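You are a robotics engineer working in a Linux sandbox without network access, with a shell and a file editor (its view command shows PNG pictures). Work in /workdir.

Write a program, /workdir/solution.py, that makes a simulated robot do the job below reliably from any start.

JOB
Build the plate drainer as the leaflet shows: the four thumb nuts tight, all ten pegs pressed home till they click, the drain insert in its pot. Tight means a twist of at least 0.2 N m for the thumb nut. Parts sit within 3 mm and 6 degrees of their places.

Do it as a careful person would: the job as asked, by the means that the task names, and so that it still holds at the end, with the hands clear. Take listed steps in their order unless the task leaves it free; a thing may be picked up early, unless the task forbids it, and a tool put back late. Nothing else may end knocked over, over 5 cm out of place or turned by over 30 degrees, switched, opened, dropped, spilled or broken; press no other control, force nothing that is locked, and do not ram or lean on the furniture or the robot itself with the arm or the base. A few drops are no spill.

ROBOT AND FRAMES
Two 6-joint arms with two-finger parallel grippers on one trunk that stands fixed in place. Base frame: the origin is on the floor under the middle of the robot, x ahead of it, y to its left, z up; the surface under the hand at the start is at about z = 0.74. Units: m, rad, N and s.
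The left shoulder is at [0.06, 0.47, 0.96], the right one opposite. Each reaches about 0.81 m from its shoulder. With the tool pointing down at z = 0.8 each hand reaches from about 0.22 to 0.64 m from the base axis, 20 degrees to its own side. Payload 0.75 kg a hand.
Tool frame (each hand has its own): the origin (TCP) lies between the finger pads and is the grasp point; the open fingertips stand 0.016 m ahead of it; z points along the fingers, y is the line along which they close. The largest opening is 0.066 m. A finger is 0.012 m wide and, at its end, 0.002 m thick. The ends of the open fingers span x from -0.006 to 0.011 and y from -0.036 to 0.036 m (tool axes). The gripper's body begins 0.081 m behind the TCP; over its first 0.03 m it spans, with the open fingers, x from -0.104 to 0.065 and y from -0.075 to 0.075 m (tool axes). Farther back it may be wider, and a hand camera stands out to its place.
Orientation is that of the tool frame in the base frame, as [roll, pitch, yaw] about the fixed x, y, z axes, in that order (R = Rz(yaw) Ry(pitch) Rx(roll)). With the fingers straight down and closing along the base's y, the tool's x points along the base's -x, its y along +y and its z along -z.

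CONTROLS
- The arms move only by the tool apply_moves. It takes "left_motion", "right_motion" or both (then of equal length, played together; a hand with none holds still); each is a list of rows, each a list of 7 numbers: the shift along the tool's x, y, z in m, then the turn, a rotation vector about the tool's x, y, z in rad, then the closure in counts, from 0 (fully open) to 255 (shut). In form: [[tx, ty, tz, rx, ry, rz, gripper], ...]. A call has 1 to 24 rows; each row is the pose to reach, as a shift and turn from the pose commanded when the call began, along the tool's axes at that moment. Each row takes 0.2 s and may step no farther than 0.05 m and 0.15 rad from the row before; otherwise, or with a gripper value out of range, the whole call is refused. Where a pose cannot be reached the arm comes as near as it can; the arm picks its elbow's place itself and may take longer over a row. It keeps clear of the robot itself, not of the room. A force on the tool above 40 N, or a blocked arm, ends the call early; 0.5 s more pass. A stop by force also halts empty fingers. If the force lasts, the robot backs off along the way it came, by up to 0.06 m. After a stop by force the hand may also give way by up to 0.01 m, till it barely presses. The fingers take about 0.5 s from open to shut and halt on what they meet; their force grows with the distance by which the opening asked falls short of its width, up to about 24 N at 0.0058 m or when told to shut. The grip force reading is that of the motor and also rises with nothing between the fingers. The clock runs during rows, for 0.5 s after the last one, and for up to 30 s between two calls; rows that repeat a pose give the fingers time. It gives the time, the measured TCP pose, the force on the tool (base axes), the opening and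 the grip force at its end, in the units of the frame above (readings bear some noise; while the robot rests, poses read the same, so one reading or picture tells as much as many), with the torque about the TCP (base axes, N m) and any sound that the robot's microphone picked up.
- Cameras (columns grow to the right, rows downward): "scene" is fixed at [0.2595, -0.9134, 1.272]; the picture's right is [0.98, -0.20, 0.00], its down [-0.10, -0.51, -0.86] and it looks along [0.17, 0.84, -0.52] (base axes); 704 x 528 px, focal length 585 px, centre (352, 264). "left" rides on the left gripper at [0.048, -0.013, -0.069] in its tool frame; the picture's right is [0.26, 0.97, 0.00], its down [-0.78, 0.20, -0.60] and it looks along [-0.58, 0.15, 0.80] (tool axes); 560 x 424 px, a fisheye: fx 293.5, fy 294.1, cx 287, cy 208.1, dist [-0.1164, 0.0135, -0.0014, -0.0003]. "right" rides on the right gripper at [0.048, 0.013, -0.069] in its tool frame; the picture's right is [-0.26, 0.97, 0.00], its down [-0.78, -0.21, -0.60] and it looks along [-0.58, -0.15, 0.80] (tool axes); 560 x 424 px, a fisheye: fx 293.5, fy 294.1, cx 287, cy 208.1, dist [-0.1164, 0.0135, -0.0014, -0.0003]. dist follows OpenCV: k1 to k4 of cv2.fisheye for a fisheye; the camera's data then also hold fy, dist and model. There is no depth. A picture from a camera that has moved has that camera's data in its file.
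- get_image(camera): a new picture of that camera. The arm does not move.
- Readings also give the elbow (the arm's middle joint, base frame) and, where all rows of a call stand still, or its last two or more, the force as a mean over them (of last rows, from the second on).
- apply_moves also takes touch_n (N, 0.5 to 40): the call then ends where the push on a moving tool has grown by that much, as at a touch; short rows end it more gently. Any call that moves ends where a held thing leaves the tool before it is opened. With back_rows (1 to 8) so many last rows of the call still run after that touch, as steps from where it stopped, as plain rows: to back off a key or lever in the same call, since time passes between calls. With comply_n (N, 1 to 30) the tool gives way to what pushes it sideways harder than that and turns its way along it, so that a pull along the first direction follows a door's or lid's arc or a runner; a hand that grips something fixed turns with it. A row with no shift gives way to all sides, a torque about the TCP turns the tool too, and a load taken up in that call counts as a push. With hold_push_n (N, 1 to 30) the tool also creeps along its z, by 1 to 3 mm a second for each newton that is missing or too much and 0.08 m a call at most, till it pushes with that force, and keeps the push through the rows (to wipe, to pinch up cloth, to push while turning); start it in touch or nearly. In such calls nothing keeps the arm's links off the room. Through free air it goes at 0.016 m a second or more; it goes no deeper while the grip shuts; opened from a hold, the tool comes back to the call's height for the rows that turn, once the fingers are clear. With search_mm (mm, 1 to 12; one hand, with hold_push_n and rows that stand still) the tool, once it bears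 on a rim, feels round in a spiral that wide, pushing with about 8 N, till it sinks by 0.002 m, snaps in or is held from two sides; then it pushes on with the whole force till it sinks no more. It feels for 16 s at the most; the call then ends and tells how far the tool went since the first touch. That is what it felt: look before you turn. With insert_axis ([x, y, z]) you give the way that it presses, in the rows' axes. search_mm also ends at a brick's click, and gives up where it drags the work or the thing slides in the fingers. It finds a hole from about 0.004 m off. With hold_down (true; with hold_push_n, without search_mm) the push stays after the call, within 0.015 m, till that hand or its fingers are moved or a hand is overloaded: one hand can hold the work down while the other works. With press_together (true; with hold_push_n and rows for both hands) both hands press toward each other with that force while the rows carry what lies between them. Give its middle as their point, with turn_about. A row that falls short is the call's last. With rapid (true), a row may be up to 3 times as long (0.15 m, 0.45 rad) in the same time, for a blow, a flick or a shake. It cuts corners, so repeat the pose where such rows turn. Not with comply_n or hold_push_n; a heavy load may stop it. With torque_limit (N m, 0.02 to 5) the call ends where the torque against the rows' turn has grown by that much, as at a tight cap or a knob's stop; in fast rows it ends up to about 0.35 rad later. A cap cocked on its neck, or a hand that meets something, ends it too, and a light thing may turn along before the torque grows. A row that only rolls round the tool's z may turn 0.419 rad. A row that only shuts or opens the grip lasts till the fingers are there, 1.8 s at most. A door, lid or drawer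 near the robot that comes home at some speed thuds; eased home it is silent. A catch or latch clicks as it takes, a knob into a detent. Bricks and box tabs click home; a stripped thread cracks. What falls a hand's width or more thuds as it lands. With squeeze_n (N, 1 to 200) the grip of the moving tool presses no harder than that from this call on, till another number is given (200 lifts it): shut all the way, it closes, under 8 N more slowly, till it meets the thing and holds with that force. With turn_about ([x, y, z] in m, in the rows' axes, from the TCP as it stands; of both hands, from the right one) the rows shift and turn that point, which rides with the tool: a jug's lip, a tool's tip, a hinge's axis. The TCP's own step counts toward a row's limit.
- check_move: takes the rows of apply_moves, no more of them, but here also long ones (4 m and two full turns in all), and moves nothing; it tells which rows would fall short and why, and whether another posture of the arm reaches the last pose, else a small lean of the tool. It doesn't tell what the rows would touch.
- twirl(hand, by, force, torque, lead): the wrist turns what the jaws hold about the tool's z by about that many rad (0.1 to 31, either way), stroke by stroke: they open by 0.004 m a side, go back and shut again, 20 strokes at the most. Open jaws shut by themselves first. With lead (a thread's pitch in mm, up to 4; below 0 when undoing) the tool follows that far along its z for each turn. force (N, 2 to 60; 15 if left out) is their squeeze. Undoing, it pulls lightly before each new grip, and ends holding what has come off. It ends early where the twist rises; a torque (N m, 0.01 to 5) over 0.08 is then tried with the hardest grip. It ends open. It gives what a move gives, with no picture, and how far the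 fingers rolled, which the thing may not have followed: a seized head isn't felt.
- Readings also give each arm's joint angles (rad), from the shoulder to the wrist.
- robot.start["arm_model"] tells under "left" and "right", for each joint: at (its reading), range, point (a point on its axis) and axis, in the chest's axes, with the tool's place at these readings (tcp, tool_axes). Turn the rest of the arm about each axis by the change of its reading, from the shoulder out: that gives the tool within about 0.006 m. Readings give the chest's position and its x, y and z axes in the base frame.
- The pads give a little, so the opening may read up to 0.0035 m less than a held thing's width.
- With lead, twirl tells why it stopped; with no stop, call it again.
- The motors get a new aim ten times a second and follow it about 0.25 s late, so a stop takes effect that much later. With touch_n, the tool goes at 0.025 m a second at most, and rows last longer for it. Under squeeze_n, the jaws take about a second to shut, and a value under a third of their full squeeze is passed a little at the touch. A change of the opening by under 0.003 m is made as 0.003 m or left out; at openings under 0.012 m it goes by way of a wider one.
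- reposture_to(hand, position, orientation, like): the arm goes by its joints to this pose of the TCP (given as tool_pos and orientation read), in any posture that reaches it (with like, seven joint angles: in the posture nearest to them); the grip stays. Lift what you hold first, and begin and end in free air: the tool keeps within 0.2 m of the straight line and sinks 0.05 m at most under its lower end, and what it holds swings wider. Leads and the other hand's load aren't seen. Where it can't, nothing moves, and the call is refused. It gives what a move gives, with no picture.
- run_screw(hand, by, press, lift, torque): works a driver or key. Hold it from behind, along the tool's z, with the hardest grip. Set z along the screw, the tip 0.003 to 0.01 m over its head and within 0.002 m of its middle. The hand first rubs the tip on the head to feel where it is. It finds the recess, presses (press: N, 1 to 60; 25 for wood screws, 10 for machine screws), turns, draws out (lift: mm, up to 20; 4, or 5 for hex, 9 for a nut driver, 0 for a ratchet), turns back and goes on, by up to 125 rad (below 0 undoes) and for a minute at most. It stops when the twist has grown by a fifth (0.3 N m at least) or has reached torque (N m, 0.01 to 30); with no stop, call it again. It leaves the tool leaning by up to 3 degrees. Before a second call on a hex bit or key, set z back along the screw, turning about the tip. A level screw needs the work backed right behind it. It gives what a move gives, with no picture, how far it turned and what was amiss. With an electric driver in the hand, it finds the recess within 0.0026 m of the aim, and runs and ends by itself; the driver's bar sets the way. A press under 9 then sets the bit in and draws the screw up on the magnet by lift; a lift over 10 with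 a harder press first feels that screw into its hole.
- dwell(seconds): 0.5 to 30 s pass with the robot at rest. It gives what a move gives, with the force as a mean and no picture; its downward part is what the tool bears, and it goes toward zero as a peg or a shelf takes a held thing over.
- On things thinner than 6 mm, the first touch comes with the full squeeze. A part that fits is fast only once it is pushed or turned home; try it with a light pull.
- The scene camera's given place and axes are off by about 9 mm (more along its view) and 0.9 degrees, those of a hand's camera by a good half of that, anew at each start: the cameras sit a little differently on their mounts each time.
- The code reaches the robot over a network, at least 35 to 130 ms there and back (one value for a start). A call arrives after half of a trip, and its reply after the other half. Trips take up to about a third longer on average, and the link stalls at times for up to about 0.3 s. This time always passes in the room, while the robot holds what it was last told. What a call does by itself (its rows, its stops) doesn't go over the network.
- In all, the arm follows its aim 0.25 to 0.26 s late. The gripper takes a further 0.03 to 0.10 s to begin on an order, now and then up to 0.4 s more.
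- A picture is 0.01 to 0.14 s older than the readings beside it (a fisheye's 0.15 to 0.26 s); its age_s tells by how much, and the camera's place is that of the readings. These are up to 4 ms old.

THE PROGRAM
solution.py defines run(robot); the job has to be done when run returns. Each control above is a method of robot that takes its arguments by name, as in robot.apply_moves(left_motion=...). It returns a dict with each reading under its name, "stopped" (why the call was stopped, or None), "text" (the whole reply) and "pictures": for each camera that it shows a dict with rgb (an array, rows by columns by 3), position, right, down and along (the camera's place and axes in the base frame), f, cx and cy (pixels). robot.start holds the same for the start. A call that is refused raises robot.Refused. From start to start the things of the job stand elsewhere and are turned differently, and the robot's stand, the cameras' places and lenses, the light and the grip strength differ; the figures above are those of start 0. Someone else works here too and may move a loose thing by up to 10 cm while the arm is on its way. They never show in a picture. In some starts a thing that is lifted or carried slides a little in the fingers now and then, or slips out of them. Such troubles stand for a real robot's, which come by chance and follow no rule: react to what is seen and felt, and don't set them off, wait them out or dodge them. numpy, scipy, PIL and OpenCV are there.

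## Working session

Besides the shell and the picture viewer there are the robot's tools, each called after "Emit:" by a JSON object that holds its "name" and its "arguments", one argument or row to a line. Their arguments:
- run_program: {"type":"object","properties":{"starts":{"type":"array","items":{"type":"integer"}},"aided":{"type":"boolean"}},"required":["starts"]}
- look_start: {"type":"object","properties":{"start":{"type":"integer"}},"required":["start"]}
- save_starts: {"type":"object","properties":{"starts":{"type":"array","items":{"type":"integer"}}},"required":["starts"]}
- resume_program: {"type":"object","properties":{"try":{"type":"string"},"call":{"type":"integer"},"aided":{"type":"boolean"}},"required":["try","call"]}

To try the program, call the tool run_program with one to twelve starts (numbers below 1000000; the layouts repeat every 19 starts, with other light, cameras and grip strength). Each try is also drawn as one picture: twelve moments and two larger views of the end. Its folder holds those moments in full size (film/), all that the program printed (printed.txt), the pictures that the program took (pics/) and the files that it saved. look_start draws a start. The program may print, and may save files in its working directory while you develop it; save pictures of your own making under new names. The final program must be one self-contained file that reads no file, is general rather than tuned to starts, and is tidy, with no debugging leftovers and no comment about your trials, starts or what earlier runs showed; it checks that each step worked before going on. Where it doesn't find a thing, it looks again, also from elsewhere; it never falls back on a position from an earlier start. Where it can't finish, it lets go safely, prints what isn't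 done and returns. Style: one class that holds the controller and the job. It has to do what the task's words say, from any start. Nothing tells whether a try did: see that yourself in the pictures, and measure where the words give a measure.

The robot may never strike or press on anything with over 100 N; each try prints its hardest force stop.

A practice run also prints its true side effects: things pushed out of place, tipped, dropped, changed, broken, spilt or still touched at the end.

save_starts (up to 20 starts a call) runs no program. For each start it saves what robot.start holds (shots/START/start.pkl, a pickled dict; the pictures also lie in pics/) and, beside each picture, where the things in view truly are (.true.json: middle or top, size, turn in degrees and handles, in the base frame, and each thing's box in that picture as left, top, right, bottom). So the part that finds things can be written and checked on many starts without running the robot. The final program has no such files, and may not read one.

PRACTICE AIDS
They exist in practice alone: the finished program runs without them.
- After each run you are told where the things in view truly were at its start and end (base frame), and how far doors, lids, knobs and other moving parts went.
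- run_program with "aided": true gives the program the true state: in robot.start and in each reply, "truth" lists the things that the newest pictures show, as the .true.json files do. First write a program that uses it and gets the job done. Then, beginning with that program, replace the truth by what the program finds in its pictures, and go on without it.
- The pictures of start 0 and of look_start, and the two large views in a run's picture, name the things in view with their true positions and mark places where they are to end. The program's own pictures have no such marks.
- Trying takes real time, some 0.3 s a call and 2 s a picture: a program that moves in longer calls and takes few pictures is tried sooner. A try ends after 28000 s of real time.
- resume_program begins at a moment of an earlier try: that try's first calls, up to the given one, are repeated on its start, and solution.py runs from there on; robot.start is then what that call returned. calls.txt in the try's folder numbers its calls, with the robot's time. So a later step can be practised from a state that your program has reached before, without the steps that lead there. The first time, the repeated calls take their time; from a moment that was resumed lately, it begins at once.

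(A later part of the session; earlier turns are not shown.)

```bash
cd /workdir && sed -n 380,702p src/f_job.py
```

```text
                result = fit(SHAPES["base"], pose, views, [0.01, 0.01, 0.002, 0.01, 0.01, 0.05], (24, 12, 6, 4))
                pose = result.pose
            if result.score > best.score and result.count > 80:
                best = result
        return best

    def sight_base(self, view):
        """The base's pose as this view has it. What lies on the base is moved along with it."""
        self.cover_others(view, self.base)
        result = fit(SHAPES["base"], self.base.pose, [view], [0.003, 0.003, 0.0018, 0.005, 0.005, 0.02], (14, 8, 4))
        if result.score < 0.6:
            result = max(result, self.fit_base([self.base.pose], [view]), key=lambda some: some.score)
            if result.score < 0.5:
                return None
        self.shift_base(result.pose)
        return result.pose

    def shift_base(self, pose):
        old, pose = self.base.pose, frame((*pose[:2, 3], TABLE), rot(UP * heading(pose[:, 0])))
        for thing in self.things:
            if outside_base(old, thing.pose[:3, 3]) < 0 and all(thing is not arm.held for arm in self.arms):
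                thing.pose = pose @ inverse(old) @ thing.pose
        self.base.pose = pose

    def sight_loose(self, thing, view):
        """Checks that a loose part lies about where it was, and refines its pose.

        A nut looks much the same from both sides, so it is also tried the other way round.
        """
        tilt = 0.015 if lean(thing.pose) < 0.03 else 0.06
        parts, doubt = SHAPES[thing.kind], [0.003, 0.003, 0.0015, tilt, tilt, 0.04]
        self.cover_others(view, thing)
        result = best_fit(parts, [shift(x, y) @ thing.pose for x, y in AROUND * 0.005], [view], doubt, (14, 8, 4),
                          enough=0.5)
        if thing.kind == "nut":
            flipped = result.pose @ shift(z=0.002) @ spin(x=np.pi) @ shift(z=-0.002)
            other = fit(parts, flipped, [view], [0.003] * 3 + [0.06] * 3)
            result = other if other.scores.sum() > result.scores.sum() + 0.2 else result
        if result.score < 0.38 or result.count < 20:
            raise InterruptedError(thing)
        thing.pose = result.pose

    def sight_held(self, arm, view, foot=False):
        """Refines where the held part lies in the hand. Tells whether it was seen there.

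        A peg swivels easily between the pads, so its foot is looked for along the whole swing.
        """
        own = [Record(lens=view.lens, rgb=view.rgb, cover=view.hand, camera=arm.mount)]
        parts, doubt = SHAPES[arm.held.kind], [0.002, 0.0007, 0.002, 0.02, 0.05, 0.02]
        pads = np.array([0.003, 0, 0.008])
        best = None
        for x, z, pitch in [(0, 0, 0)] + list(product((-0.004, 0.004), (0, 0.006), (-0.12, 0.12))):
            result = fit(parts, shift(x, 0, z) @ spin(y=pitch) @ arm.in_hand, own, doubt, (16, 8, 4), pads)
            if best is None or result.score > best.score + 0.03:
                best = result
            if best.score > 0.6:
                break
        seen = best.score > 0.3
        if foot and seen:
            best = max((fit(parts + [FOOT], frame(pads) @ spin(y=pitch) @ frame(-pads) @ best.pose, own, doubt,
                            about=pads) for pitch in np.arange(-0.5, 0.51, 0.05)), key=lambda result: result.score)
            seen = best.scores[-1] > 0.33
        if seen:
            arm.in_hand = best.pose
            arm.held.pose = arm.pose @ arm.in_hand
        return seen

    def look_round(self, place):
        """Pictures of a place from three sides."""
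        arm = min(self.arms, key=lambda arm: size(place[:2] - arm.root[:2, 3]))
        outward = place[:2] - arm.root[:2, 3]
        over = arm.root[:2, 3] + unit(outward) * np.clip(size(outward), 0.25, 0.57)
        land, views = self.land(), []
        arm.opening = 0.066
        for turn in (-1.5, 0, 1.5):
            poses = np.array([frame((*over, z), pointing(heading(outward) + turn, 0.2, heading(outward)))
                              for z in (0.9, 0.94, 0.98, 1.02)])
            clear = clearance(land.wide, poses, np.r_[BODY, fingers(0.066)]) > 0.03
            self.travel(arm, poses[np.argmax(clear) if clear.any() else -1])
            views.append(self.look(arm))
        return views

    def search(self, kind, last_seen):
        """Looks for a part of a kind that is not accounted for: where it last was, then everywhere."""
        places = [np.array([self.edge + ahead, y]) for ahead in (0.1, 0.27) for y in (-0.45, -0.15, 0.15, 0.45)]
        views = []
        for place in [last_seen[:2]] + sorted(places, key=lambda place: size(place - last_seen[:2])):
            views += self.look_round(place)
            found = discover(kind, 1, views[-9:], self.things, self.ground, 0.56)
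            if found:
                break
        else:
            found = discover(kind, 1, views, self.things, self.ground, 0.4)
        if not found:
            raise LookupError(f"a {kind} was not found")
        self.things += found

    def persist(self, step, *arguments):
        """Tries a step. If a part goes astray in it, that part is looked for and the step gives None."""
        try:
            return step(*arguments)
        except InterruptedError as astray:
            thing, = astray.args
        self.things = [other for other in self.things if other is not thing]
        if outside_base(self.base.pose, thing.pose[:3, 3]) < 0.03:
            self.find_base()
        return self.search(thing.kind, thing.pose[:3, 3])

    # ------------------------------------------------------------ handling

    def pick(self, thing, way):
        """Takes a part up, after a look from close by. Leaves it if it lies the other way round."""
        arm, tool = way.arm, thing.pose @ way.tool
        arm.opening = 0.066 if thing.kind != "peg" else 0.05
        if self.travel(arm, raised(tool, 0.042)):
            self.sight_loose(thing, self.look(arm))
            if size(gap(tool, thing.pose @ way.tool)[3:]) > 1:
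                return False
            tool, arm.opening = thing.pose @ way.tool, way.grip.opening
            if (self.settle(arm, raised(tool, 0.03), (0.0015, 0.0015, 0.02)) and self.move(arm, [tool], step=0.012)
                    and self.grip(arm, 0) and abs(arm.width - way.grip.width + 0.0015) < 0.0045):
                slip, taken = carry(inverse(arm.pose), tool[:3, 3]) * [1, 0, 1], arm.pose
                arm.held, arm.hold, arm.in_hand, arm.source = thing, way.grip, shift(*slip) @ way.held, thing.pose
                if self.move(arm, [raised(taken, 0.04 if thing.kind == "peg" else 0.025)], step=0.008):
                    return True
                self.move(arm, [taken], step=0.008)
        arm.setbacks.append(tool)
        self.let_go(arm, way.grip.opening)
        raise InterruptedError(thing)

    def let_go(self, arm, opening):
        """Opens the fingers and draws them back."""
        arm.held = None
        self.grip(arm, opening)
        self.fall_in_step(arm)
        back = arm.pose @ shift(z=-0.015)
        self.move(arm, [back, raised(back, 0.03)], step=0.015)

    def put_down(self, arm, released, rested):
        """Sets the held part down at a pose, and sees how it has come to rest."""
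        thing = arm.held
        tool = released @ inverse(arm.in_hand)
        self.travel(arm, raised(tool, 0.025))
        self.sight_held(arm, self.look(arm))
        pose = resting(thing.kind, released[:3, 3], tool[:3, :3] @ arm.in_hand[:3, :3],
                       underside(thing.kind, released))
        self.move(arm, [pose @ inverse(arm.in_hand)], step=0.008)
        thing.pose = frame((*thing.pose[:2, 3], rested[2, 3]), rested[:3, :3])
        self.let_go(arm, arm.hold.width + 0.016)
        self.sight_loose(thing, self.look(arm))

    def best_staging(self, thing, takes, ends, keep_out=False):
        """The best of the promising ways to put a part down that pass a full check."""
        land, passed = self.land(thing), []
        for plan in staging(self.arms, thing, takes, ends, land, self.allowed & ~np.bool_(keep_out))[:1500]:
            take = plan.take
            if any(size(plan.rested[:3, 3] - other.rested[:3, 3]) < 0.01 and other.total < np.inf for other in passed):
                continue
            tool = raised(plan.released @ inverse(take.held), 0.004 * bool(take.arm.held))
            plan.total = plan.cost + cheapest(take.arm, tool[None], take.grip.width + 0.016, land)[0]
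            if plan.total < np.inf:
                then = ways(self.arms, thing.kind, plan.rested, land, lambda arm: ends[arm.name])
                plan.total += then[0].cost if then else 30 if plan.direct else 0
                passed.append(plan)
                if len(passed) == 8:
                    break
        return min(passed, key=lambda plan: plan.total, default=None)

    def takes(self, thing, without=None):
        """The ways to take a part up with any grip; if there are none, those that leave less room."""
        def any_grip(_):
            return GRIPS[thing.kind]

        others = [other for other in self.things if other is not thing and other is not without]
        return (ways(self.arms, thing.kind, thing.pose, self.land(without), any_grip)
                or ways(self.arms, thing.kind, thing.pose,
                        lenient(relief(self.ground, others), 0.006 if thing.kind == "nut" else 0.002), any_grip, True))

    def restage(self, thing, ends=None, keep_out=False):
        """Moves a part to a better place and rights it as far as one grip allows. Tells whether it could."""
        if ends is None:
            seat = next(seat for seat in self.open_seats + seats() if seat.kind == thing.kind)
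            ends = endings(self.arms, seat.kind, self.place @ seat.pose, relief(self.ground, []))
        takes = self.takes(thing)
        plan = takes and self.best_staging(thing, takes, ends, keep_out)
        if plan and self.pick(thing, plan.take):
            self.put_down(plan.take.arm, plan.released, plan.rested)
        return bool(plan)

    def make_room(self, thing, keep_out=False):
        """Moves away a loose neighbour of a part that the hand cannot get at, or else looks at it again."""
        def hindrance(other):
            return not self.takes(thing, other), size(other.pose[:2, 3] - thing.pose[:2, 3]) - other.pose[2, 3]

        near = [other for other in self.loose() if other is not thing
                and size(other.pose[:2, 3] - thing.pose[:2, 3]) < 0.2]
        keep_out = keep_out | (np.hypot(GRID_X - thing.pose[0, 3], GRID_Y - thing.pose[1, 3]) < 0.2)
        if not any(self.restage(other, keep_out=keep_out) for other in sorted(near, key=hindrance)):
            raise InterruptedError(thing)

    def shove_off(self, thing, keep_out):
        if not self.restage(thing, keep_out=keep_out):
            self.make_room(thing, keep_out)

    def set_aside(self, arm, ends):
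        """Puts the held part down where it can be taken afresh."""
        take = Record(arm=arm, grip=arm.hold, held=arm.in_hand, cost=0.0)
        plan = self.best_staging(arm.held, [take], ends) or Record(released=arm.source, rested=arm.source)
        self.put_down(arm, plan.released, plan.rested)

    def swivel(self, arm, tilt):
        """Stands the held peg on its foot and swings the hand round its cap, to another tilt."""
        def swung(pose, cap, angle):
            return pose @ frame(cap) @ spin(y=angle) @ frame(-cap)

        land, cap = self.land(arm.held), carry(arm.in_hand, [0, 0, 0.031])
        angle = hand_tilt(arm.in_hand) - tilt
        spots = level_spots(land, self.allowed, 0.03, 0.03, 0)
        stands = np.array([shift(x, y, z + 0.0425) @ turn for x, y, z, _ in spots for turn in TURNINGS["peg"][::2]])
        tools = stands @ inverse(arm.in_hand)
        extra = (strain(arm, swung(tools, cap, -angle)) + np.repeat(spots[:, 3], 12)
                 + 3 * size(stands[:, :2, 3] - arm.pose[:2, 3]))
        cost, index = cheapest(arm, tools, arm.hold.width, land, extra)
        if cost == np.inf:
            return
        self.travel(arm, raised(tools[index], 0.02))
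        self.move(arm, [raised(tools[index], -0.007)], step=0.008)
        start = raised(arm.pose, -0.0045)
        self.move(arm, [swung(start, cap, -angle * share) for share in np.arange(1, 9) / 8])
        arm.in_hand = swung(np.eye(4), cap, angle) @ arm.in_hand
        self.move(arm, [raised(arm.pose, 0.02)])

    # ------------------------------------------------------------ drawing the base near

    def work_place(self):
        """Where the base is in reach of both upright hands: at the table's edge, between the boards."""
        def merit(pose):
            room = [outside_base(pose, carry(board.pose, SKINS["board"][::7])).min() for board in self.of_kind("board")]
            return min(room + [0.008]) - 0.2 * abs(pose[1, 3] + 0.015)

        return max((frame((max(self.edge + 0.08, 0.38), y, TABLE), rot(-UP * np.pi / 2))
                    for y in np.arange(-0.06, 0.06, 0.002)), key=merit)

    def bring_base(self):
        """Clears the way, and slides the base to the work place. With parts on it, it may be farther off."""
        goal, laden = self.place, any(thing.seat for thing in self.things)
        for _ in range(16):
            miss = gap(self.base.pose, goal) / (4 if laden else 1)
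            if size(miss[:2]) < 0.008 and abs(miss[5]) < 0.05:
                return
            path = [self.base.pose] + between(self.base.pose, [goal], 0.02, 0.04)
            margins = [(min(outside_base(pose, carry(thing.pose, SKINS[thing.kind][::5])).min() for pose in path), thing)
                       for thing in self.loose()]
            margin, nearest = min(margins, key=lambda pair: pair[0], default=(1.0, None))
            holds = margin > 0.006 and self.rim_holds(path)
            if holds:
                self.drag(goal, holds)
                continue
            if margin > 0.006 and laden:
                return
            if margin > 0.006:
                nearest = min(margins, key=lambda pair: pair[0] - 0.08 * (pair[1].kind in ("pot", "insert")))[1]
            grid = np.dstack([GRID_X, GRID_Y, GRID_X])
            sweep = np.min([outside_base(pose, grid) for pose in path], 0)
            self.persist(self.shove_off, nearest, sweep < (0.12 if nearest.kind in ("pot", "insert") else 0.025))
        raise LookupError("the base could not be drawn near")

    def rim_holds(self, path):
        """For each arm, a tool pose on its own half of the base's near rim that is free all along a path."""
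        holds, land = [], self.land(self.base)
        for arm in self.arms:
            tools = np.array([shift(-arm.side * u, -0.083, 0.0105) @ spin(z=end) @ spin(y=tilt) @ frame(axes=DOWN)
                              @ shift(-0.004, 0, -0.0145)
                              for u in np.arange(0.09, 0.145, 0.01) for end in (0, np.pi)
                              for tilt in (0, 0.15, -0.15, 0.3, -0.3, -0.45)])
            cost = np.array([0 if (arm.side * carry(tool, BODY)[:, 0]).max() < -0.018 else np.inf for tool in tools])
            for pose in path[::2] + path[-1:]:
                free = ((clearance(land.wide, pose @ tools, BODY) > 0.008)
                        & (clearance(land.tight, pose @ tools, fingers(0.02)[::2]) > 0))
                cost = np.maximum(cost, np.where(free, strain(arm, pose @ tools), np.inf))
            if cost.min() == np.inf:
                return None
            holds.append(tools[cost.argmin()])
        return holds

    def drag(self, goal, holds):
        """Slides the base by its near rim, with one hand toward each end."""
        for arm, hold in zip(self.arms, holds):
            arm.opening = 0.05
            self.cross(arm, raised(self.base.pose @ hold, 0.05))
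        for arm, hold in zip(self.arms, holds):
            expected = self.base.pose
            seen = self.sight_base(self.look(arm))
            if seen is None or size(gap(expected, seen)[:2]) > 0.012:
                self.let_go_both()
                self.find_base()
                return
            arm.opening = 0.02
            self.settle(arm, raised(seen @ hold, 0.02), (0.002, 0.002, 0.02))
            self.move(arm, [seen @ hold], step=0.008)
        for arm in self.arms:
            self.grip(arm, 0)
        path = between(self.base.pose, [goal], 0.012, 0.03)
        self.move_both([[pose @ inverse(self.base.pose) @ arm.pose for pose in path] for arm in self.arms])
        self.shift_base(goal)
        self.let_go_both()
        if all(self.sight_base(self.look(arm)) is None for arm in self.arms):
            self.find_base()

    def let_go_both(self):
        for arm in self.arms:
            self.grip(arm, max(arm.opening, 0.02))
        self.move_both([between(arm.pose, [raised(arm.pose, 0.07)], 0.02, 0.1) for arm in self.arms])

    def find_base(self):
        """Looks for the base from three sides, anywhere near where it last was."""
        views = self.look_round(self.base.pose[:3, 3])
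        spotted = [pose for view in views for pose in spot_base(view, self.base.pose, 0.13, 0.8)]
        rough = self.fit_base([self.base.pose] + spotted, views).pose
        result = self.fit_base([rough @ shift(x, y) for x in np.arange(-3, 4) * 0.025 for y in (0, -0.025, 0.025)], views)
        if result.score < 0.45:
            raise LookupError("the base was lost from sight")
        self.shift_base(result.pose)
```

```bash
cd /workdir && cat src/g_fit.py
```

```text
    # ------------------------------------------------------------ starting parts on their seats

    def aim(self, seat, view):
        """A seat's pose as a view has it, from the thing that receives the new part."""
        base = self.sight_base(view)
        goal = (self.base.pose if base is None else base) @ seat.pose
        hosts = self.of_kind({"peg": "rail", "insert": "pot"}.get(seat.kind))
        host = min((thing for thing in hosts if thing.seat), default=None,
                   key=lambda thing: size(thing.seat.pose[:3, 3] - seat.pose[:3, 3]))
        cover_up(view, [thing for thing in self.things if thing is not host and thing.kind in HOLDS])
        if host:
            guess = goal @ inverse(seat.pose) @ host.seat.pose
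            best = max((fit(SHAPES[host.kind], raised(guess, height), [view], [0.002] * 3 + [0.008] * 3, (8, 4, 4),
                            carry(goal, [0, 0, -0.03])) for height in (0, 0.002, -0.002)), key=lambda some: some.score)
            if best.score > 0.45 and best.count > 40:
                base = best.pose @ inverse(host.seat.pose)
                goal = base @ seat.pose
                if host.kind == "rail":
                    self.shift_base(base)
        return None if base is None else goal

    def tool_for(self, arm, goal, near):
        """The tool pose, nearest to a given one, that puts the held part at a goal."""
        kind, part = arm.held.kind, near @ arm.in_hand
        if kind == "nut":
            axes = rot(np.cross(near[:3, 2], -UP)) @ near[:3, :3]
            return frame(goal[:3, 3] - axes @ arm.in_hand[:3, 3], axes)
        if kind in ROUND:
            axes = Rotation.align_vectors([goal[:3, 2]], [part[:3, 2]])[0].as_matrix() @ part[:3, :3]
            return frame(goal[:3, 3], axes) @ inverse(arm.in_hand)
        return goal @ spin(z=np.pi * (goal[:3, 0] @ part[:3, 0] < 0)) @ inverse(arm.in_hand)

    def aside(self, seat):
        """The shift toward the base's middle from which a bar does not hide its studs."""
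        across = seat.pose[:3, 1] * np.sign(seat.pose[:3, 1] @ seat.pose[:3, 3])
        return frame(-0.035 * (seat.kind not in ROUND) * self.base.pose[:3, :3] @ across)

    def line_up(self, arm, seat, tool, touched):
        """Brings the held part over its seat. Gives the tool pose that would seat it, as seen from there.

        A picture leaves some doubt along the line of sight; where the part has touched, that is settled.
        """
        height, blind = seat.depth + (0.007 if seat.kind == "peg" else 0.011), 0
        for _ in range(5):
            hover = self.aside(seat) @ raised(tool, height + 0.012 * blind)
            miss = gap(arm.pose, hover)
            if size(miss[:2]) > 0.005 or abs(miss[2]) > 0.004 or size(miss[3:]) > 0.035:
                self.move(arm, [raised(arm.pose, max(miss[2], 0)), hover], step=0.008)
            view = self.look(arm)
            seen = self.sight_held(arm, view, seat.kind == "peg") or (blind > 1 and seat.kind != "peg")
            goal = self.aim(seat, view) if seen else None
            if goal is None:
                blind += 1
                if blind > 2:
                    break
                continue
            if touched is not None:
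                line = carry(goal @ sole(seat.kind), UP * seat.depth) - view.camera[:3, 3]
                error = (touched @ arm.in_hand)[2, 3] - goal[2, 3] - seat.depth
                goal = frame(line / line[2] * np.clip(error, -0.003, 0.003)) @ goal
            tool, earlier = self.tool_for(arm, goal, tool), tool
            miss = gap(earlier, tool)
            if backward(inverse(arm.root) @ tool)[1][0] > 0.597:
                break
            if size(miss[:2]) < 0.005 and size(miss[3:]) < 0.05:
                if blind or seat.kind not in ROUND:
                    self.move(arm, [raised(tool, seat.depth + 0.008)])
                return tool
        return None

    def trim(self, arm, tool, point, with_roll):
        """Sets waist and wrist so that a bow takes a point of the hand to where a tool pose has it."""
        joints, axes = [0, 1, 4] + [5] * with_roll, [0, 1, 2] + [5] * with_roll
        for _ in range(5):
            slopes = (leverage(arm.joints, point) * np.c_[[1, 1, 1, 0, 0, 0.1]])[np.ix_(axes, joints)]
            miss = (gap(arm.pose @ point, tool @ point) * [1, 1, 1, 0, 0, 0.1])[axes]
            turn = np.zeros(6)
            turn[joints] = np.linalg.solve(slopes.T @ slopes + 1e-4 * np.eye(len(joints)), slopes.T @ miss)
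            turn[joints] *= np.abs(turn[joints]) * size(slopes.T) > 0.0006
            turn[1] = 0
            if not turn.any() or not self.jog(arm, turn):
                break
            self.learn(arm, 0.25)

    def enter(self, arm, seat, tool, out, across):
        """Tries the held part on its seat, a little off its aim. Tells whether it found its way in."""
        line = tool[:3, 3] - arm.root[:3, 3] if seat.kind in ROUND else -tool[:3, 0]
        outward = unit(line * [1, 1, 0])
        mouth = frame(out * outward + across * np.cross(UP, outward)) @ raised(tool, seat.depth)
        self.trim(arm, mouth, arm.in_hand @ sole(seat.kind), seat.kind not in ROUND)
        self.bow(arm, 0.005 - self.inside(arm, seat, tool), 2)
        for count in range(5 * (seat.kind == "peg")):
            before = self.inside(arm, seat, tool)
            self.bow(arm, 0.008 + 0.0012 * count, 4 + count)
            if not min(before + 0.0005, 0.003) < self.inside(arm, seat, tool) < 0.0072:
                break
        return self.inside(arm, seat, tool) > {"nut": 0.0006, "peg": 0.0055}.get(seat.kind, 0.0025)

    @staticmethod
    def inside(arm, seat, tool):
        """How far the held part is below the mouth of its seat."""
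        return (tool @ arm.in_hand)[2, 3] + seat.depth - arm.held.pose[2, 3]

    def wiggle(self, arm):
        """Circles the held part in a small spiral, by the wrist alone."""
        angles = np.arange(1, 13) * 2 * np.pi / 5.6
        radii = np.linspace(0.001, 0.003, 12) / size(arm.in_hand[:3, 3] + UP * HAND)
        centre = arm.command
        self.send([(arm, [centre @ shift(z=-HAND) @ spin(r * np.cos(a), r * np.sin(a)) @ shift(z=HAND)
                          for r, a in zip(radii, angles)] + [centre])])

    def sink(self, arm, tool):
        """Slides a part that has found its way in down to a tool pose. Tells whether it got there."""
        for _ in range(3 + int((arm.pose[2, 3] - tool[2, 3]) / 0.012)):
            height = max(tool[2, 3] - 0.002, arm.pose[2, 3] - 0.014)
            self.move(arm, [frame((*arm.pose[:2, 3], height), tool[:3, :3])], step=0.005)
            if arm.pose[2, 3] > height + 0.0045:
                self.wiggle(arm)
            if arm.pose[2, 3] < tool[2, 3] + 0.0025:
                return True
        return False

    def lodge(self, arm, seat, tool):
        """Gets a part that has found its way in so far that it can be let go. Tells whether it was."""
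        thing, goal = arm.held, self.base.pose @ seat.pose
        if seat.kind == "nut":
            start = arm.joints[5]
            self.roll(arm, ROLL_LIMIT - start, lead=THREAD, torque_limit=0.14)
            if self.inside(arm, seat, tool) > 0.0048:
                self.roll(arm, start - arm.joints[5], lead=THREAD)
                return False
            arm.held, thing.pose = None, raised(goal, 0.005)
            return True
        if seat.kind == "peg":
            depth = (tool @ arm.in_hand)[2, 3] + seat.depth
            sunk = self.clicked() or (self.sight_held(arm, self.look(arm)) and thing.pose[2, 3] < depth - 0.0045)
        else:
            sunk = self.sink(arm, tool)
        if sunk:
            thing.pose = raised(goal, thing.pose[2, 3] - goal[2, 3])
            self.let_go(arm, arm.hold.width + 0.012)
        return sunk

    def start(self, arm, seat):
        """Brings the held part to its seat and starts it there. Tells whether it did."""
        goal = self.base.pose @ seat.pose
        tools = goal @ TURNINGS[seat.kind] @ inverse(arm.in_hand)
        cost, index = cheapest(arm, shift(z=0.003) @ tools, arm.hold.width + 0.002, self.land(arm.held))
        if cost == np.inf or (seat.kind == "peg" and hand_tilt(arm.in_hand) < -0.75):
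            return False
        tool, touched, self.heard = self.tool_for(arm, goal, tools[index]), None, ""
        self.travel(arm, self.aside(seat) @ raised(tool, seat.depth + 0.024))
        for offset in PECKS if seat.kind in ROUND else BAR_PECKS:
            tool = self.line_up(arm, seat, tool, touched)
            if tool is None:
                break
            if self.enter(arm, seat, tool, *offset) and self.lodge(arm, seat, tool):
                return True
            depth = self.inside(arm, seat, tool)
            touched = arm.pose if depth < 0.0025 and seat.kind in ROUND else None
            if depth > 0.004:
                self.move(arm, [raised(arm.pose, depth + 0.008)], step=0.006)
            else:
                self.bow(arm, -depth - 0.008)
        arm.setbacks.append(tools[index])
        return False

    def fit_in(self, arm, seat, ends):
        """Starts the held part on its seat, or else puts it down and makes sure of the base."""
        tilts = [grip.tilt for grip in ends[arm.name] if grip.seats and seat.kind == "peg"]
        for tilt in tilts[:1] * 3:
            if self.start(arm, seat):
                return
            self.swivel(arm, tilt)
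        if not self.start(arm, seat):
            self.set_aside(arm, ends)
            self.find_base()
            self.bring_base()

    def fetch(self, seat, stuck):
        """Takes the handiest loose part of its kind to a seat, or else to a place where it is handier.

        Parts that have fallen over or onto the base come first, if the hand can get at them.
        """
        kind, land = seat.kind, self.land()
        loose = [thing for thing in self.of_kind(kind) if not thing.seat]
        if not loose:
            return self.search(kind, self.base.pose[:3, 3])
        fallen = [thing for thing in loose if (outside_base(self.base.pose, thing.pose[:3, 3]) < 0
                                               or (kind == "peg" and lean(thing.pose) > 0.5)) and self.takes(thing)]
        loose = sorted(stuck or fallen or loose, key=lambda thing: size(thing.pose[:2, 3] - self.base.pose[:2, 3]))
        ends = endings(self.arms, kind, self.base.pose @ seat.pose, land)
        options = [(way, thing) for thing in loose
                   for way in ways(self.arms, kind, thing.pose, land, lambda arm: ends[arm.name])[:1]]
        if not options:
            loose.sort(key=lambda thing: lean(thing.pose))
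            return any(self.restage(thing, ends) for thing in loose) or self.make_room(loose[0])
        way, thing = min(options, key=lambda option: option[0].cost)
        return self.pick(thing, way) and self.fit_in(way.arm, seat, ends)

    # ------------------------------------------------------------ making parts fast

    def standing(self, arm, thing, seat):
        """Looks how high over its seat a part stands, from farther off too if need be."""
        tilt = {"nut": 0.005, "peg": 0.05}.get(seat.kind, 0.02)
        for _ in range(2):
            view = self.look(arm)
            goal = self.aim(seat, view)
            if goal is not None:
                cover_up(view, [other for other in self.things if other is not thing and other.kind in HOLDS])
                best = max((fit(SHAPES[seat.kind], raised(goal, height), [view], [0.001, 0.001, 0.002, tilt, tilt, 0.01],
                                (14, 8, 4), (goal @ sole(seat.kind))[:3, 3] + UP * seat.depth)
                            for height in np.arange(0, seat.depth, 0.004)), key=lambda result: result.score)
                if best.score > 0.38 and size(best.pose[:2, 3] - goal[:2, 3]) < 0.0045:
                    thing.pose = best.pose
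                    return best.pose[2, 3] - goal[2, 3]
            self.move(arm, [raised(arm.pose, 0.03)])
        raise InterruptedError(thing)

    def hand_over(self, thing, opening):
        """The arm that is over a part, or is brought there."""
        place = thing.pose[:3, 3]
        arm = min(self.arms, key=lambda arm: size(arm.pose[:2, 3] - place[:2]))
        if size(arm.pose[:2, 3] - place[:2]) > 0.04:
            arm = min(self.arms, key=lambda arm: size(arm.root[:2, 3] - place[:2]))
            arm.opening = opening
            top = carry(thing.pose, SKINS[thing.kind])[:, 2].max()
            self.travel(arm, frame((*place[:2], top + 0.04), pointing(heading(place - arm.root[:3, 3]))))
        return arm

    def roll(self, arm, angle, step=0.41, lead=0.0, **options):
        """Turns the hand about its axis, along a thread of the given lead, and lets it come to rest."""
        count = int(abs(angle) / step) + 1
        shares = np.r_[1:count + 1, count, count] / count
        return self.play([(arm, np.outer(shares * angle, [0, 0, lead / (2 * np.pi), 0, 0, 1]))], **options)

    def stroke(self, arm, step):
        """Turns the nut in the fingers as far as the wrist goes. Tells whether it became tight."""
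        for _ in range(10):
            room = ROLL_LIMIT - arm.joints[5]
            if room < 0.1 or arm.width < 0.021:
                break
            free = self.roll(arm, min(room, 20 * step), step, THREAD, torque_limit=0.14)
            if (not free or arm.twist > 0.16) and self.tighten(arm):
                return True
        if arm.width < 0.021:
            self.move(arm, [raised(arm.pose, 0.025)])
        return False

    def tighten(self, arm):
        """Turns on in small steps while the nut resists, bearing down so that the base stays put."""
        twists = []
        while len(twists) < 14 and arm.joints[5] < ROLL_LIMIT + 0.05 and arm.width > 0.021:
            self.move(arm, [arm.pose @ spin(z=0.085)], push=5)
            twists.append(arm.twist)
            if len(twists) > 1 and max(twists[-2:]) < 0.12:
                break
            if sum(twist > 0.3 for twist in twists) > 1 or sum(twist > 0.26 for twist in twists) > 5:
                return True
        return False

    def screw(self, nut, seat):
        """Runs a nut down its stud, with a fresh look and grip for each stroke, till it is tight.

        The strokes make the base creep, so it is drawn back by the nut in between.
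        """
        arm = self.hand_over(nut, 0.046)
        for _ in range(18):
            self.grip(arm, 0.046)
            self.fall_in_step(arm)
            self.move(arm, [raised(arm.pose, 0.005)])
            self.roll(arm, -ROLL_LIMIT - arm.joints[5])
            left = self.standing(arm, nut, seat)
            axes = rot(np.cross(arm.pose[:3, 2], -UP)) @ arm.pose[:3, :3]
            tool = frame(nut.pose[:3, 3] + UP * max(0.0085, 0.012 - left), axes) @ shift(-0.002, -0.0012)
            if not (self.settle(arm, tool, 0.0018) and self.grip(arm, 0) and arm.width < 0.0275):
                continue
            if self.stroke(arm, 0.41 if left > 0.002 else 0.15):
                self.let_go(arm, 0.04)
                return self.standing(arm, nut, seat) < 0.003
            creep = (self.place @ seat.pose)[:2, 3] - nut.pose[:2, 3]
            if left < 0.004 and size(creep) > 0.007 and arm.width > 0.021:
                before = arm.pose[:2, 3]
                self.move(arm, [shift(*unit(creep) * 0.008) @ arm.pose], step=0.004)
                self.shift_base(shift(*arm.pose[:2, 3] - before) @ self.base.pose)
        self.let_go(arm, 0.04)
        return False

    def pressing(self, peg):
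        """The arm and the tool pose with which shut fingertips touch the top of a peg's cap."""
        dome, land, options = carry(peg.pose, [0, 0, 0.0365]), self.land(peg), []
        for arm in self.arms:
            outward = heading(dome - arm.root[:3, 3])
            turns_and_tilts = np.array(list(product((0, 0.5, -0.5, 1.5, -1.5), (0, 0.1, 0.2, 0.3))))
            tools = np.array([frame(dome, pointing(outward + turn, tilt, outward)) @ shift(-0.004, 0, -0.0218)
                              for turn, tilt in turns_and_tilts])
            cost, index = cheapest(arm, tools, 0.004, land, np.abs(turns_and_tilts) @ (0.2, 4))
            options.append((cost + 2 * (size(arm.pose[:2, 3] - dome[:2]) > 0.06), arm, tools[index]))
        return min(options, key=lambda option: option[0])[1:]

    def press(self, peg, seat):
        """Pushes a peg down by its cap, ever harder, till it clicks or bears the whole force at its full depth."""
        for _ in range(3):
            arm, tool = self.pressing(peg)
            arm.opening = 0.036
            self.travel(arm, raised(tool, 0.022))
            left = self.standing(arm, peg, seat)
            if self.clicked():
                break
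            tool = frame(carry(peg.pose, [0, 0, 0.0365]), tool[:3, :3]) @ shift(-0.004, 0, -0.0218)
            home = tool[2, 3] - left
            self.grip(arm, 0)
            self.settle(arm, raised(tool, 0.005), (0.0012, 0.0012, 0.02))
            depths = []
            for push in (3, 9, 14, 19, 24, 28, 32):
                height = min(arm.pose[2, 3] - 0.002, home + 0.003)
                self.move(arm, [frame((*tool[:2, 3], height), tool[:3, :3])], step=0.004, push=push, wait=2)
                depths.append(home - arm.pose[2, 3])
                if self.clicked() or depths[-1] > 0.006:
                    break
            self.move(arm, [raised(arm.pose, 0.02)])
            peg.pose = self.base.pose @ seat.pose
            if not self.clicked() and -0.001 < min(depths) and max(depths) < 0.004:
                return True
        return self.clicked()

    def clicked(self):
        return "snap" in self.heard or "click" in self.heard

    def check(self, thing, seat):
        """Sees that a part which only has to lie in its place does so."""
        leeway = {"pot": 0.005, "insert": 0.012}.get(seat.kind, 0.003)
        return self.standing(self.hand_over(thing, 0.05), thing, seat) < leeway

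    def install(self, seat):
        """Fills one seat."""
        make_fast = {"nut": self.screw, "peg": self.press}.get(seat.kind, self.check)
        failures = 0
        for _ in range(14):
            goal = self.base.pose @ seat.pose
            started = [thing for thing in self.of_kind(seat.kind)
                       if size(thing.pose[:2, 3] - goal[:2, 3]) < 0.006 and lean(thing.pose) < 0.15]
            if not started or (failures == 2 and seat.kind != "nut"):
                self.persist(self.fetch, seat, started)
                failures = 0
                continue
            fast = self.persist(make_fast, started[0], seat)
            if fast:
                started[0].pose, started[0].seat = self.base.pose @ seat.pose, seat
                return
            failures += fast is not None
        raise LookupError(f"the {seat.name} could not be fitted")

    def prepare(self):
        """Surveys the table, from other angles too if need be, and takes stock of it."""
        views = []
        for swerve in (0, -20):
            views += self.survey(swerve)
            self.calibrate(views)
            if self.base:
                self.read(self.robot.dwell(seconds=0.5))
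                return self.take_stock(views)
        raise LookupError("the drainer's base was not found")

    def retire(self, arm):
        """Puts down what a hand still holds, and takes it clear of the work."""
        troubles = (InterruptedError, self.robot.Refused)
        with suppress(*troubles):
            if arm.held:
                self.set_aside(arm, {other.name: [] for other in self.arms})
        with suppress(*troubles):
            self.park(arm)

    def run(self):
        try:
            self.prepare()
            while self.open_seats:
                self.bring_base()
                self.install(self.open_seats[0])
                self.open_seats.pop(0)
        except (LookupError, self.robot.Refused) as trouble:
            print(f"Stopped: {trouble}. Not done:", ", ".join(seat.name for seat in self.open_seats))
        for arm in sorted(self.arms, key=lambda arm: not arm.held):
            self.retire(arm)


def run(robot):
    DrainerJob(robot).run()
```

```bash
cd /workdir && dev/sm 047; cat dev/lg; cat dev/harness.py 2>/dev/null | head -150; ls dev ex
```

```text
== 047_start44
[42] bring_base: RESTAGE R0.00 !sight_loose SEARCH RESTAGE R0.00 RESTAGE L0.00 d 102s | [90] right bearer: L-0.75---+ 61s | [135] left bearer: L0.00+ 25s | [153] far rail: L-0.26--+ 40s | [183] near rail: L0.00--+ 49s | [221] far right nut: R0.00+.......t. 129s | [299] near right nut: R0.00+.......t. 150s | [384] far left nut: RESTAGE R0.00 L0.00+.......tt. 163s | [481] near left nut: RESTAGE R-0.26 L0.00+.......tt. 165s | [585] pf1: R-0.52+<snap> 56s | [620] pf2: R-0.52-+<snap> 58s | [656] pf3: R-0.52--+<snap> 67s | [704] pf4: R-0.26-+<snap> 49s | [740] pf5: R-0.26--+<snap> 55s | [785] pn1: R-0.52-+<snap> 60s | [824] pn2: R-0.26--+<snap> 54s | [864] pn3: R-0.26+<snap>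 41s | [895] pn4: R-0.26+<snap> 40s | [925] pn5: R0.00<snap>+ 30s | [946] pot: R-0.75-----+ 57s | [994] insert: R0.00+ 37s
== 047_start45
[42] bring_base: RESTAGE R0.00 d 62s | [71] right bearer: R0.00+ 34s | [92] left bearer: L0.00-+ 43s | [122] far rail: L-0.26+ 38s | [147] near rail: L0.00+ 29s | [167] far right nut: R0.00+.......t. 139s | [244] near right nut: R0.00+.......t. 142s | [321] far left nut: RESTAGE R-0.26 L0.00+.......t. 148s | [408] near left nut: RESTAGE R-1.10 L0.00+.......t. 154s | [500] pf1: R-0.68+<snap> 57s | [534] pf2: R-0.52-+{580  (left hand): the force on the tool passed i}<snap> 83s | [591] pf3: R-0.52-----+<snap> 92s | [661] pf4: R-0.26+<snap> 40s | [690] pf5: R-0.26+<snap> 54s | [730] pn1: R-0.52-+<snap> 57s | [767] pn2: R-0.52+<snap> 50s | [799] pn3: R-0.26+<snap> 38s | [826] pn4: R-0.26+<snap> 37s | [852] pn5: R0.00+<snap> 39s | [880] pot: R0.00+ 26s | [898] insert: R0.00+ 34s
== 047_start48
[42] bring_base: RESTAGE R-0.52 d 68s | [73] right bearer: R-0.26-+ 41s | [101] left bearer: L0.52+ 39s | [124] far rail: L-0.26{132  (left hand): the held thing left the tool; } SEARCH L-0.26+ 57s | [161] near rail: L0.00--+ 43s | [192] far right nut: R0.00---------+.......t. 234s | [361] near right nut: R0.00-+.....t..t. 156s | [456] far left nut: RESTAGE R-0.26 L0.00+.......t. 154s | [546] near left nut: RESTAGE R-0.26 L0.00+ !standing. FINDBASE SEARCH. !standing. FINDBASE SEARCH. !standing. FINDBASE SEARCH. !standing. FINDBASE SEARCH....t. 395s | [746] pf1: R-0.52---+<snap> 96s | [819] pf2: R-0.52+<snap> 56s | [852] pf3: R-0.52-+<snap> 65s | [899] pf4: R-0.26+<snap> 39s | [929] pf5: R-0.26+<snap> 41s | [959] pn1: R-0.52+<snap> 52s | [993] pn2: R-0.26+<snap> 52s | [1030] pn3: R-0.26+<snap> 39s | [1059] pn4: R0.00------+<snap> 87s | [1129] pn5: R0.00--+<snap>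 57s | [1175] pot: R0.00+ 27s | [1195] insert: R-0.75 LU ASIDE !sight_loose SEARCH 206s
== 047_start51
[42] bring_base: RESTAGE L0.00 d 52s | [71] right bearer: L-0.75 !sight_loose SEARCH L-0.75+ 62s | [104] left bearer: L0.00+ 28s | [124] far rail: L-0.26+ 30s | [144] near rail: L0.00{150  (left hand): the held thing left the tool; } SEARCH L0.00{164  (left hand): the held thing left the tool; } SEARCH L0.00+ 74s | [189] far right nut: R0.00+.......t. 143s | [275] near right nut: R0.00+.......t. 137s | [353] far left nut: RESTAGE R0.26 L0.00+ !standing. FINDBASE SEARCH.......t. 216s | [472] near left nut: RESTAGE R0.66 L0.00+.......t. 170s | [569] pf1: R-0.52---+<snap> 81s | [628] pf2: R-0.52-+<snap> 60s | [666] pf3: R-0.26-+<snap> 47s | [702] pf4: R-0.26+<snap> 36s | [730] pf5: R-0.26-+<snap> 44s | [766] pn1: R-0.52+<snap> 55s | [802] pn2: R-0.26+<snap> 40s | [831] pn3: R-0.26+<snap> 35s | [857] pn4: R0.00+<snap> 34s | [882] pn5: R0.00+<snap> 34s | [908] pot: R0.00+ 30s | [928] insert: R-0.52+ 38s
#!/bin/bash
# lg RUN FROMPATTERN [lines] : compact log
awk -v p="$2" '$0~p{f=1} f' /workdir/runs/$1/log.txt | grep -v -e '^ *<' -e '> travel' -e '> let_go' -e '> wiggle' -e '^ *look #' | sed 's/^ *//; s/ app / /; s/ q5=/ q/; s/, /,/g' | sed -e ':a' -e 'N;$!ba' -e 's/\ne(/ e(/g' | cut -c1-${4:-150} | head -${3:-60}


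# ======== development harness (not part of the final file)
import os, pickle, zlib, time, traceback
LOG = []
np.set_printoptions(precision=4, suppress=True, linewidth=220)
OUT = open("log.txt", "w", buffering=1)
S = Record(n=0, t=0.0, depth=0, looks=[], truth=None, job=None, calls=[], moves=[], t0=time.time())
def say(*a): OUT.write("  " * S.depth + " ".join(map(str, a)) + "\n")
def mm(v): return "(" + ",".join("%.1f" % (1000 * x) for x in v) + ")"
def brief(a):
    if isinstance(a, Record):
        if hasattr(a, "side"): return a.name
        if hasattr(a, "depth"): return a.name
        if hasattr(a, "kind"): return "%s@%s l%d" % (a.kind, mm(a.pose[:3, 3]), np.degrees(lean(a.pose)))
        if hasattr(a, "grip"): return "%s a%.2f r%.1f o%.0f c%.1f" % (a.arm.name, a.grip.family[1], a.grip.family[0], a.grip.opening * 1000, a.cost)
        return "."
    if isinstance(a, np.ndarray): return mm(a[:3, 3]) + "l%d" % np.degrees(lean(a)) if a.shape == (4, 4) else str(a) if a.size < 7 else "."
    if isinstance(a, (list, dict, tuple)): return "."
    if isinstance(a, float): return "%.4g" % a
    return str(a)
class Proxy:
    def __init__(s, robot): s._r = robot; s.start = robot.start; s.Refused = robot.Refused
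    def __getattr__(s, name):
        def call(**kw):
            try: r = getattr(s._r, name)(**kw)
            except s.Refused as e:
                say("REFUSED", name, e); raise
            S.n += 1
            if "truth" in r: S.truth = r["truth"]
            if "time_s" in r and name != "get_image":
                S.t = r["time_s"]; hs = [h for h in ("left", "right") if h + "_motion" in kw or kw.get("hand") == h]
                o = "#%d %.1f %s" % (S.n, S.t, name[:3])
                for h in hs:
                    arm = S.job.arms[h == "right"]; P = frame(r[h + "_tool_pos"], Rotation.from_euler("xyz", r[h + "_orientation"]).as_matrix())
                    q, st = backward(inverse(arm.shoulder) @ P); T = arm.root @ forward(q[0] + arm.offsets)[0]
                    o += " %s%s %s s%.3f q5=%.2f F%s Tz%.2f w%.1f" % (h[0].upper(), len(kw.get(h + "_motion", [])), mm(T[:3, 3]), st[0], q[0][5], np.round(r[h + "_wrist_force"]).astype(int).tolist(), np.dot(r[h + "_ft_torque"], P[:3, 2]), 1000 * r[h + "_grip_width"])
                if r.get("stopped"): o += " STOP " + str(r["stopped"])[:150]
                if "short by" in r["text"]: o += " SHORT " + r["text"][max(r["text"].find("short by") - 40, 0):][:160].replace("\n", " ")
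                if r.get("heard"): o += " HEARD " + str(r["heard"])
                say(o); S.calls.append((S.n, name, kw, {k: v for k, v in r.items() if k not in ("pictures", "truth")}))
            return r
        return call
_fit = fit
def fit(parts, pose, views, *a, **k):
    r = _fit(parts, pose, views, *a, **k)
    if S.looks and len(views) == 1 and views[0].rgb is S.rgb:
        kind = next((k for k, v in SHAPES.items() if v is parts), None)
        S.looks[-1]["fits"].append(dict(kind=kind, guess=pose, pose=r.pose, score=r.score, count=r.count, camera=views[0].camera, scores=r.scores))
    return r
S.rgb = None
def dump():
    pickle.dump(dict(looks=S.looks, calls=S.calls, moves=S.moves), open("looks.pkl", "wb"))
class Dev(DrainerJob):
    def picture(s, arm):
        v = DrainerJob.picture(s, arm); S.rgb = v.rgb
        S.looks.append(dict(n=S.n, arm=arm.name, lens=v.lens, given=v.given, reading=v.reading, width=v.width, truth=S.truth, fits=[]))
        return v
    def look(s, arm):
        v = DrainerJob.look(s, arm)
        S.looks[-1].update(camera=v.camera, mount=arm.mount, pose=arm.pose, held=arm.held and (arm.held.kind, arm.in_hand), things=[(t.kind, t.pose, t.seat and t.seat.name, t is arm.held) for t in s.things])
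        say("look #%d" % S.n); return v
    def move(s, arm, goals, **k):
        q0 = arm.joints; r = DrainerJob.move(s, arm, goals, **k); e = gap(goals[-1], arm.pose)
        S.moves.append(dict(n=S.n, arm=arm.name, q0=q0, q=arm.joints, aim=backward(inverse(arm.shoulder) @ arm.command)[0][0], want=backward(inverse(arm.root) @ goals[-1])[0][0] - arm.offsets, way=arm.way, k=k, e=e, done=r, held=arm.held and arm.held.kind))
        say("   e" + mm(e[:3]), "".join(map(str, arm.way))); return r
    def checkpoint(s):
        os.makedirs("ck", exist_ok=True)
        open("ck/%d.pkl" % S.n, "wb").write(zlib.compress(pickle.dumps({k: v for k, v in vars(s).items() if k != "robot" and not callable(v)}), 1)); dump()
        say("CHECKPOINT", S.n, "t %.0f wall %.0f" % (S.t, time.time() - S.t0))
def traced(name, short):
    inner = getattr(Dev, name)
    def outer(s, *a, **k):
        head = name + " " + " ".join(x for x in map(brief, a) if x != ".")
        if name == "install" or (name == "bring_base" and not getattr(S, "brought", 0) and not setattr(S, "brought", 1)) or (name in CFG.get("ck", ())): s.checkpoint()
        if name == "install" and (CFG.get("stop") and CFG["stop"] in a[0].name): raise LookupError("dev stop")
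        if name == "install" and any(x in a[0].name for x in CFG.get("skip", ())): return
        if name == "install": S.seat_t = S.t
        if name == "pick" and S.t - getattr(S, "seat_t", S.t) > 520: raise LookupError("dev time limit")
        if not short: say(">", head)
        f0 = len(S.looks[-1]["fits"]) if S.looks else 0; l0 = len(S.looks)
        S.depth += 1
        err = None
        try: r = inner(s, *a, **k)
        except InterruptedError as e: err = e; r = "ASTRAY"
        finally: S.depth -= 1
        if short:
            fits = S.looks[-1]["fits"][f0:] if len(S.looks) == l0 and l0 else []
            best = max(fits, key=lambda f: f["score"], default=None)
            say("-", head, "=", brief(r), "" if not best else "[%d fits s%.2f n%d d%s r%s]" % (len(fits), best["score"], best["count"], mm(gap(fits[0]["guess"], best["pose"])[:3]), mm(gap(fits[0]["guess"], best["pose"])[3:])))
        else: say("<", name, brief(r))
        if err: raise err
        return r
    setattr(Dev, name, outer)
for n in "bring_base install pick put_down restage set_aside drag find_base fit_in enter lodge sink screw tighten press check line_up find_again search let_go prepare wiggle travel swivel make_room start retire".split():
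    if hasattr(Dev, n): traced(n, False)
for n in "sight_base sight_loose sight_held aim standing".split():
    if hasattr(Dev, n): traced(n, True)
def run(robot):
    p = Proxy(robot)
    if CFG.get("resume"):
        job = Dev.__new__(Dev); vars(job).update(pickle.loads(zlib.decompress(open(CFG["resume"], "rb").read()))); job.robot = p
        S.n = int(os.path.basename(CFG["resume"])[:-4]); job.prepare = lambda: None
        if CFG.get("nodrag"): job.bring_base = lambda: None
        for a in job.arms: a.setbacks = getattr(a, "setbacks", [])
        if not hasattr(job, "place"): job.place = job.work_place()
    else: job = Dev(p)
    S.job = job
    try:
        if CFG.get("script"): exec(open(CFG["script"]).read(), {**globals(), "job": job})
        else: job.run()
    except Exception:
        say(traceback.format_exc()); print(traceback.format_exc()[-700:])
    dump(); print("calls %d sim %.0f wall %.0f" % (S.n, S.t, time.time() - S.t0))
dev:
__pycache__
all.py
ba0.pkl
ba0.py
cache
cal.py
ctl.py
data.py
det.py
dims.py
e1.py
ed.py
ex1.py
fit0.pkl
fit0.py
fr.pkl
harness.py
jl.py
kin.py
lagfit.py
lg
lib0.py
lm.py
load.py
mark_a.pkl
mark_b.pkl
mkcache.py
off.py
old_geo.py
ov.py
plot.py
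rl.py
rp.py
sheet.py
sm
survey_script.py
t1.py
t10.py
t11.py
t12.py
t13.py
t14.py
t15.py
t16.py
t17.py
t18.py
t19.py
t2.py
t20.py
t21.py
t22.py
t23.py
t24.py
t25.py
t26.py
t3.py
t4.py
t5.py
t6.py
t7.py
t8.py
t9.py
top.py
truth.py
vt.py

ex:
body.py
drop.py
land.py
nut.py
peck.py
rail.py
seek.py
x.py
```

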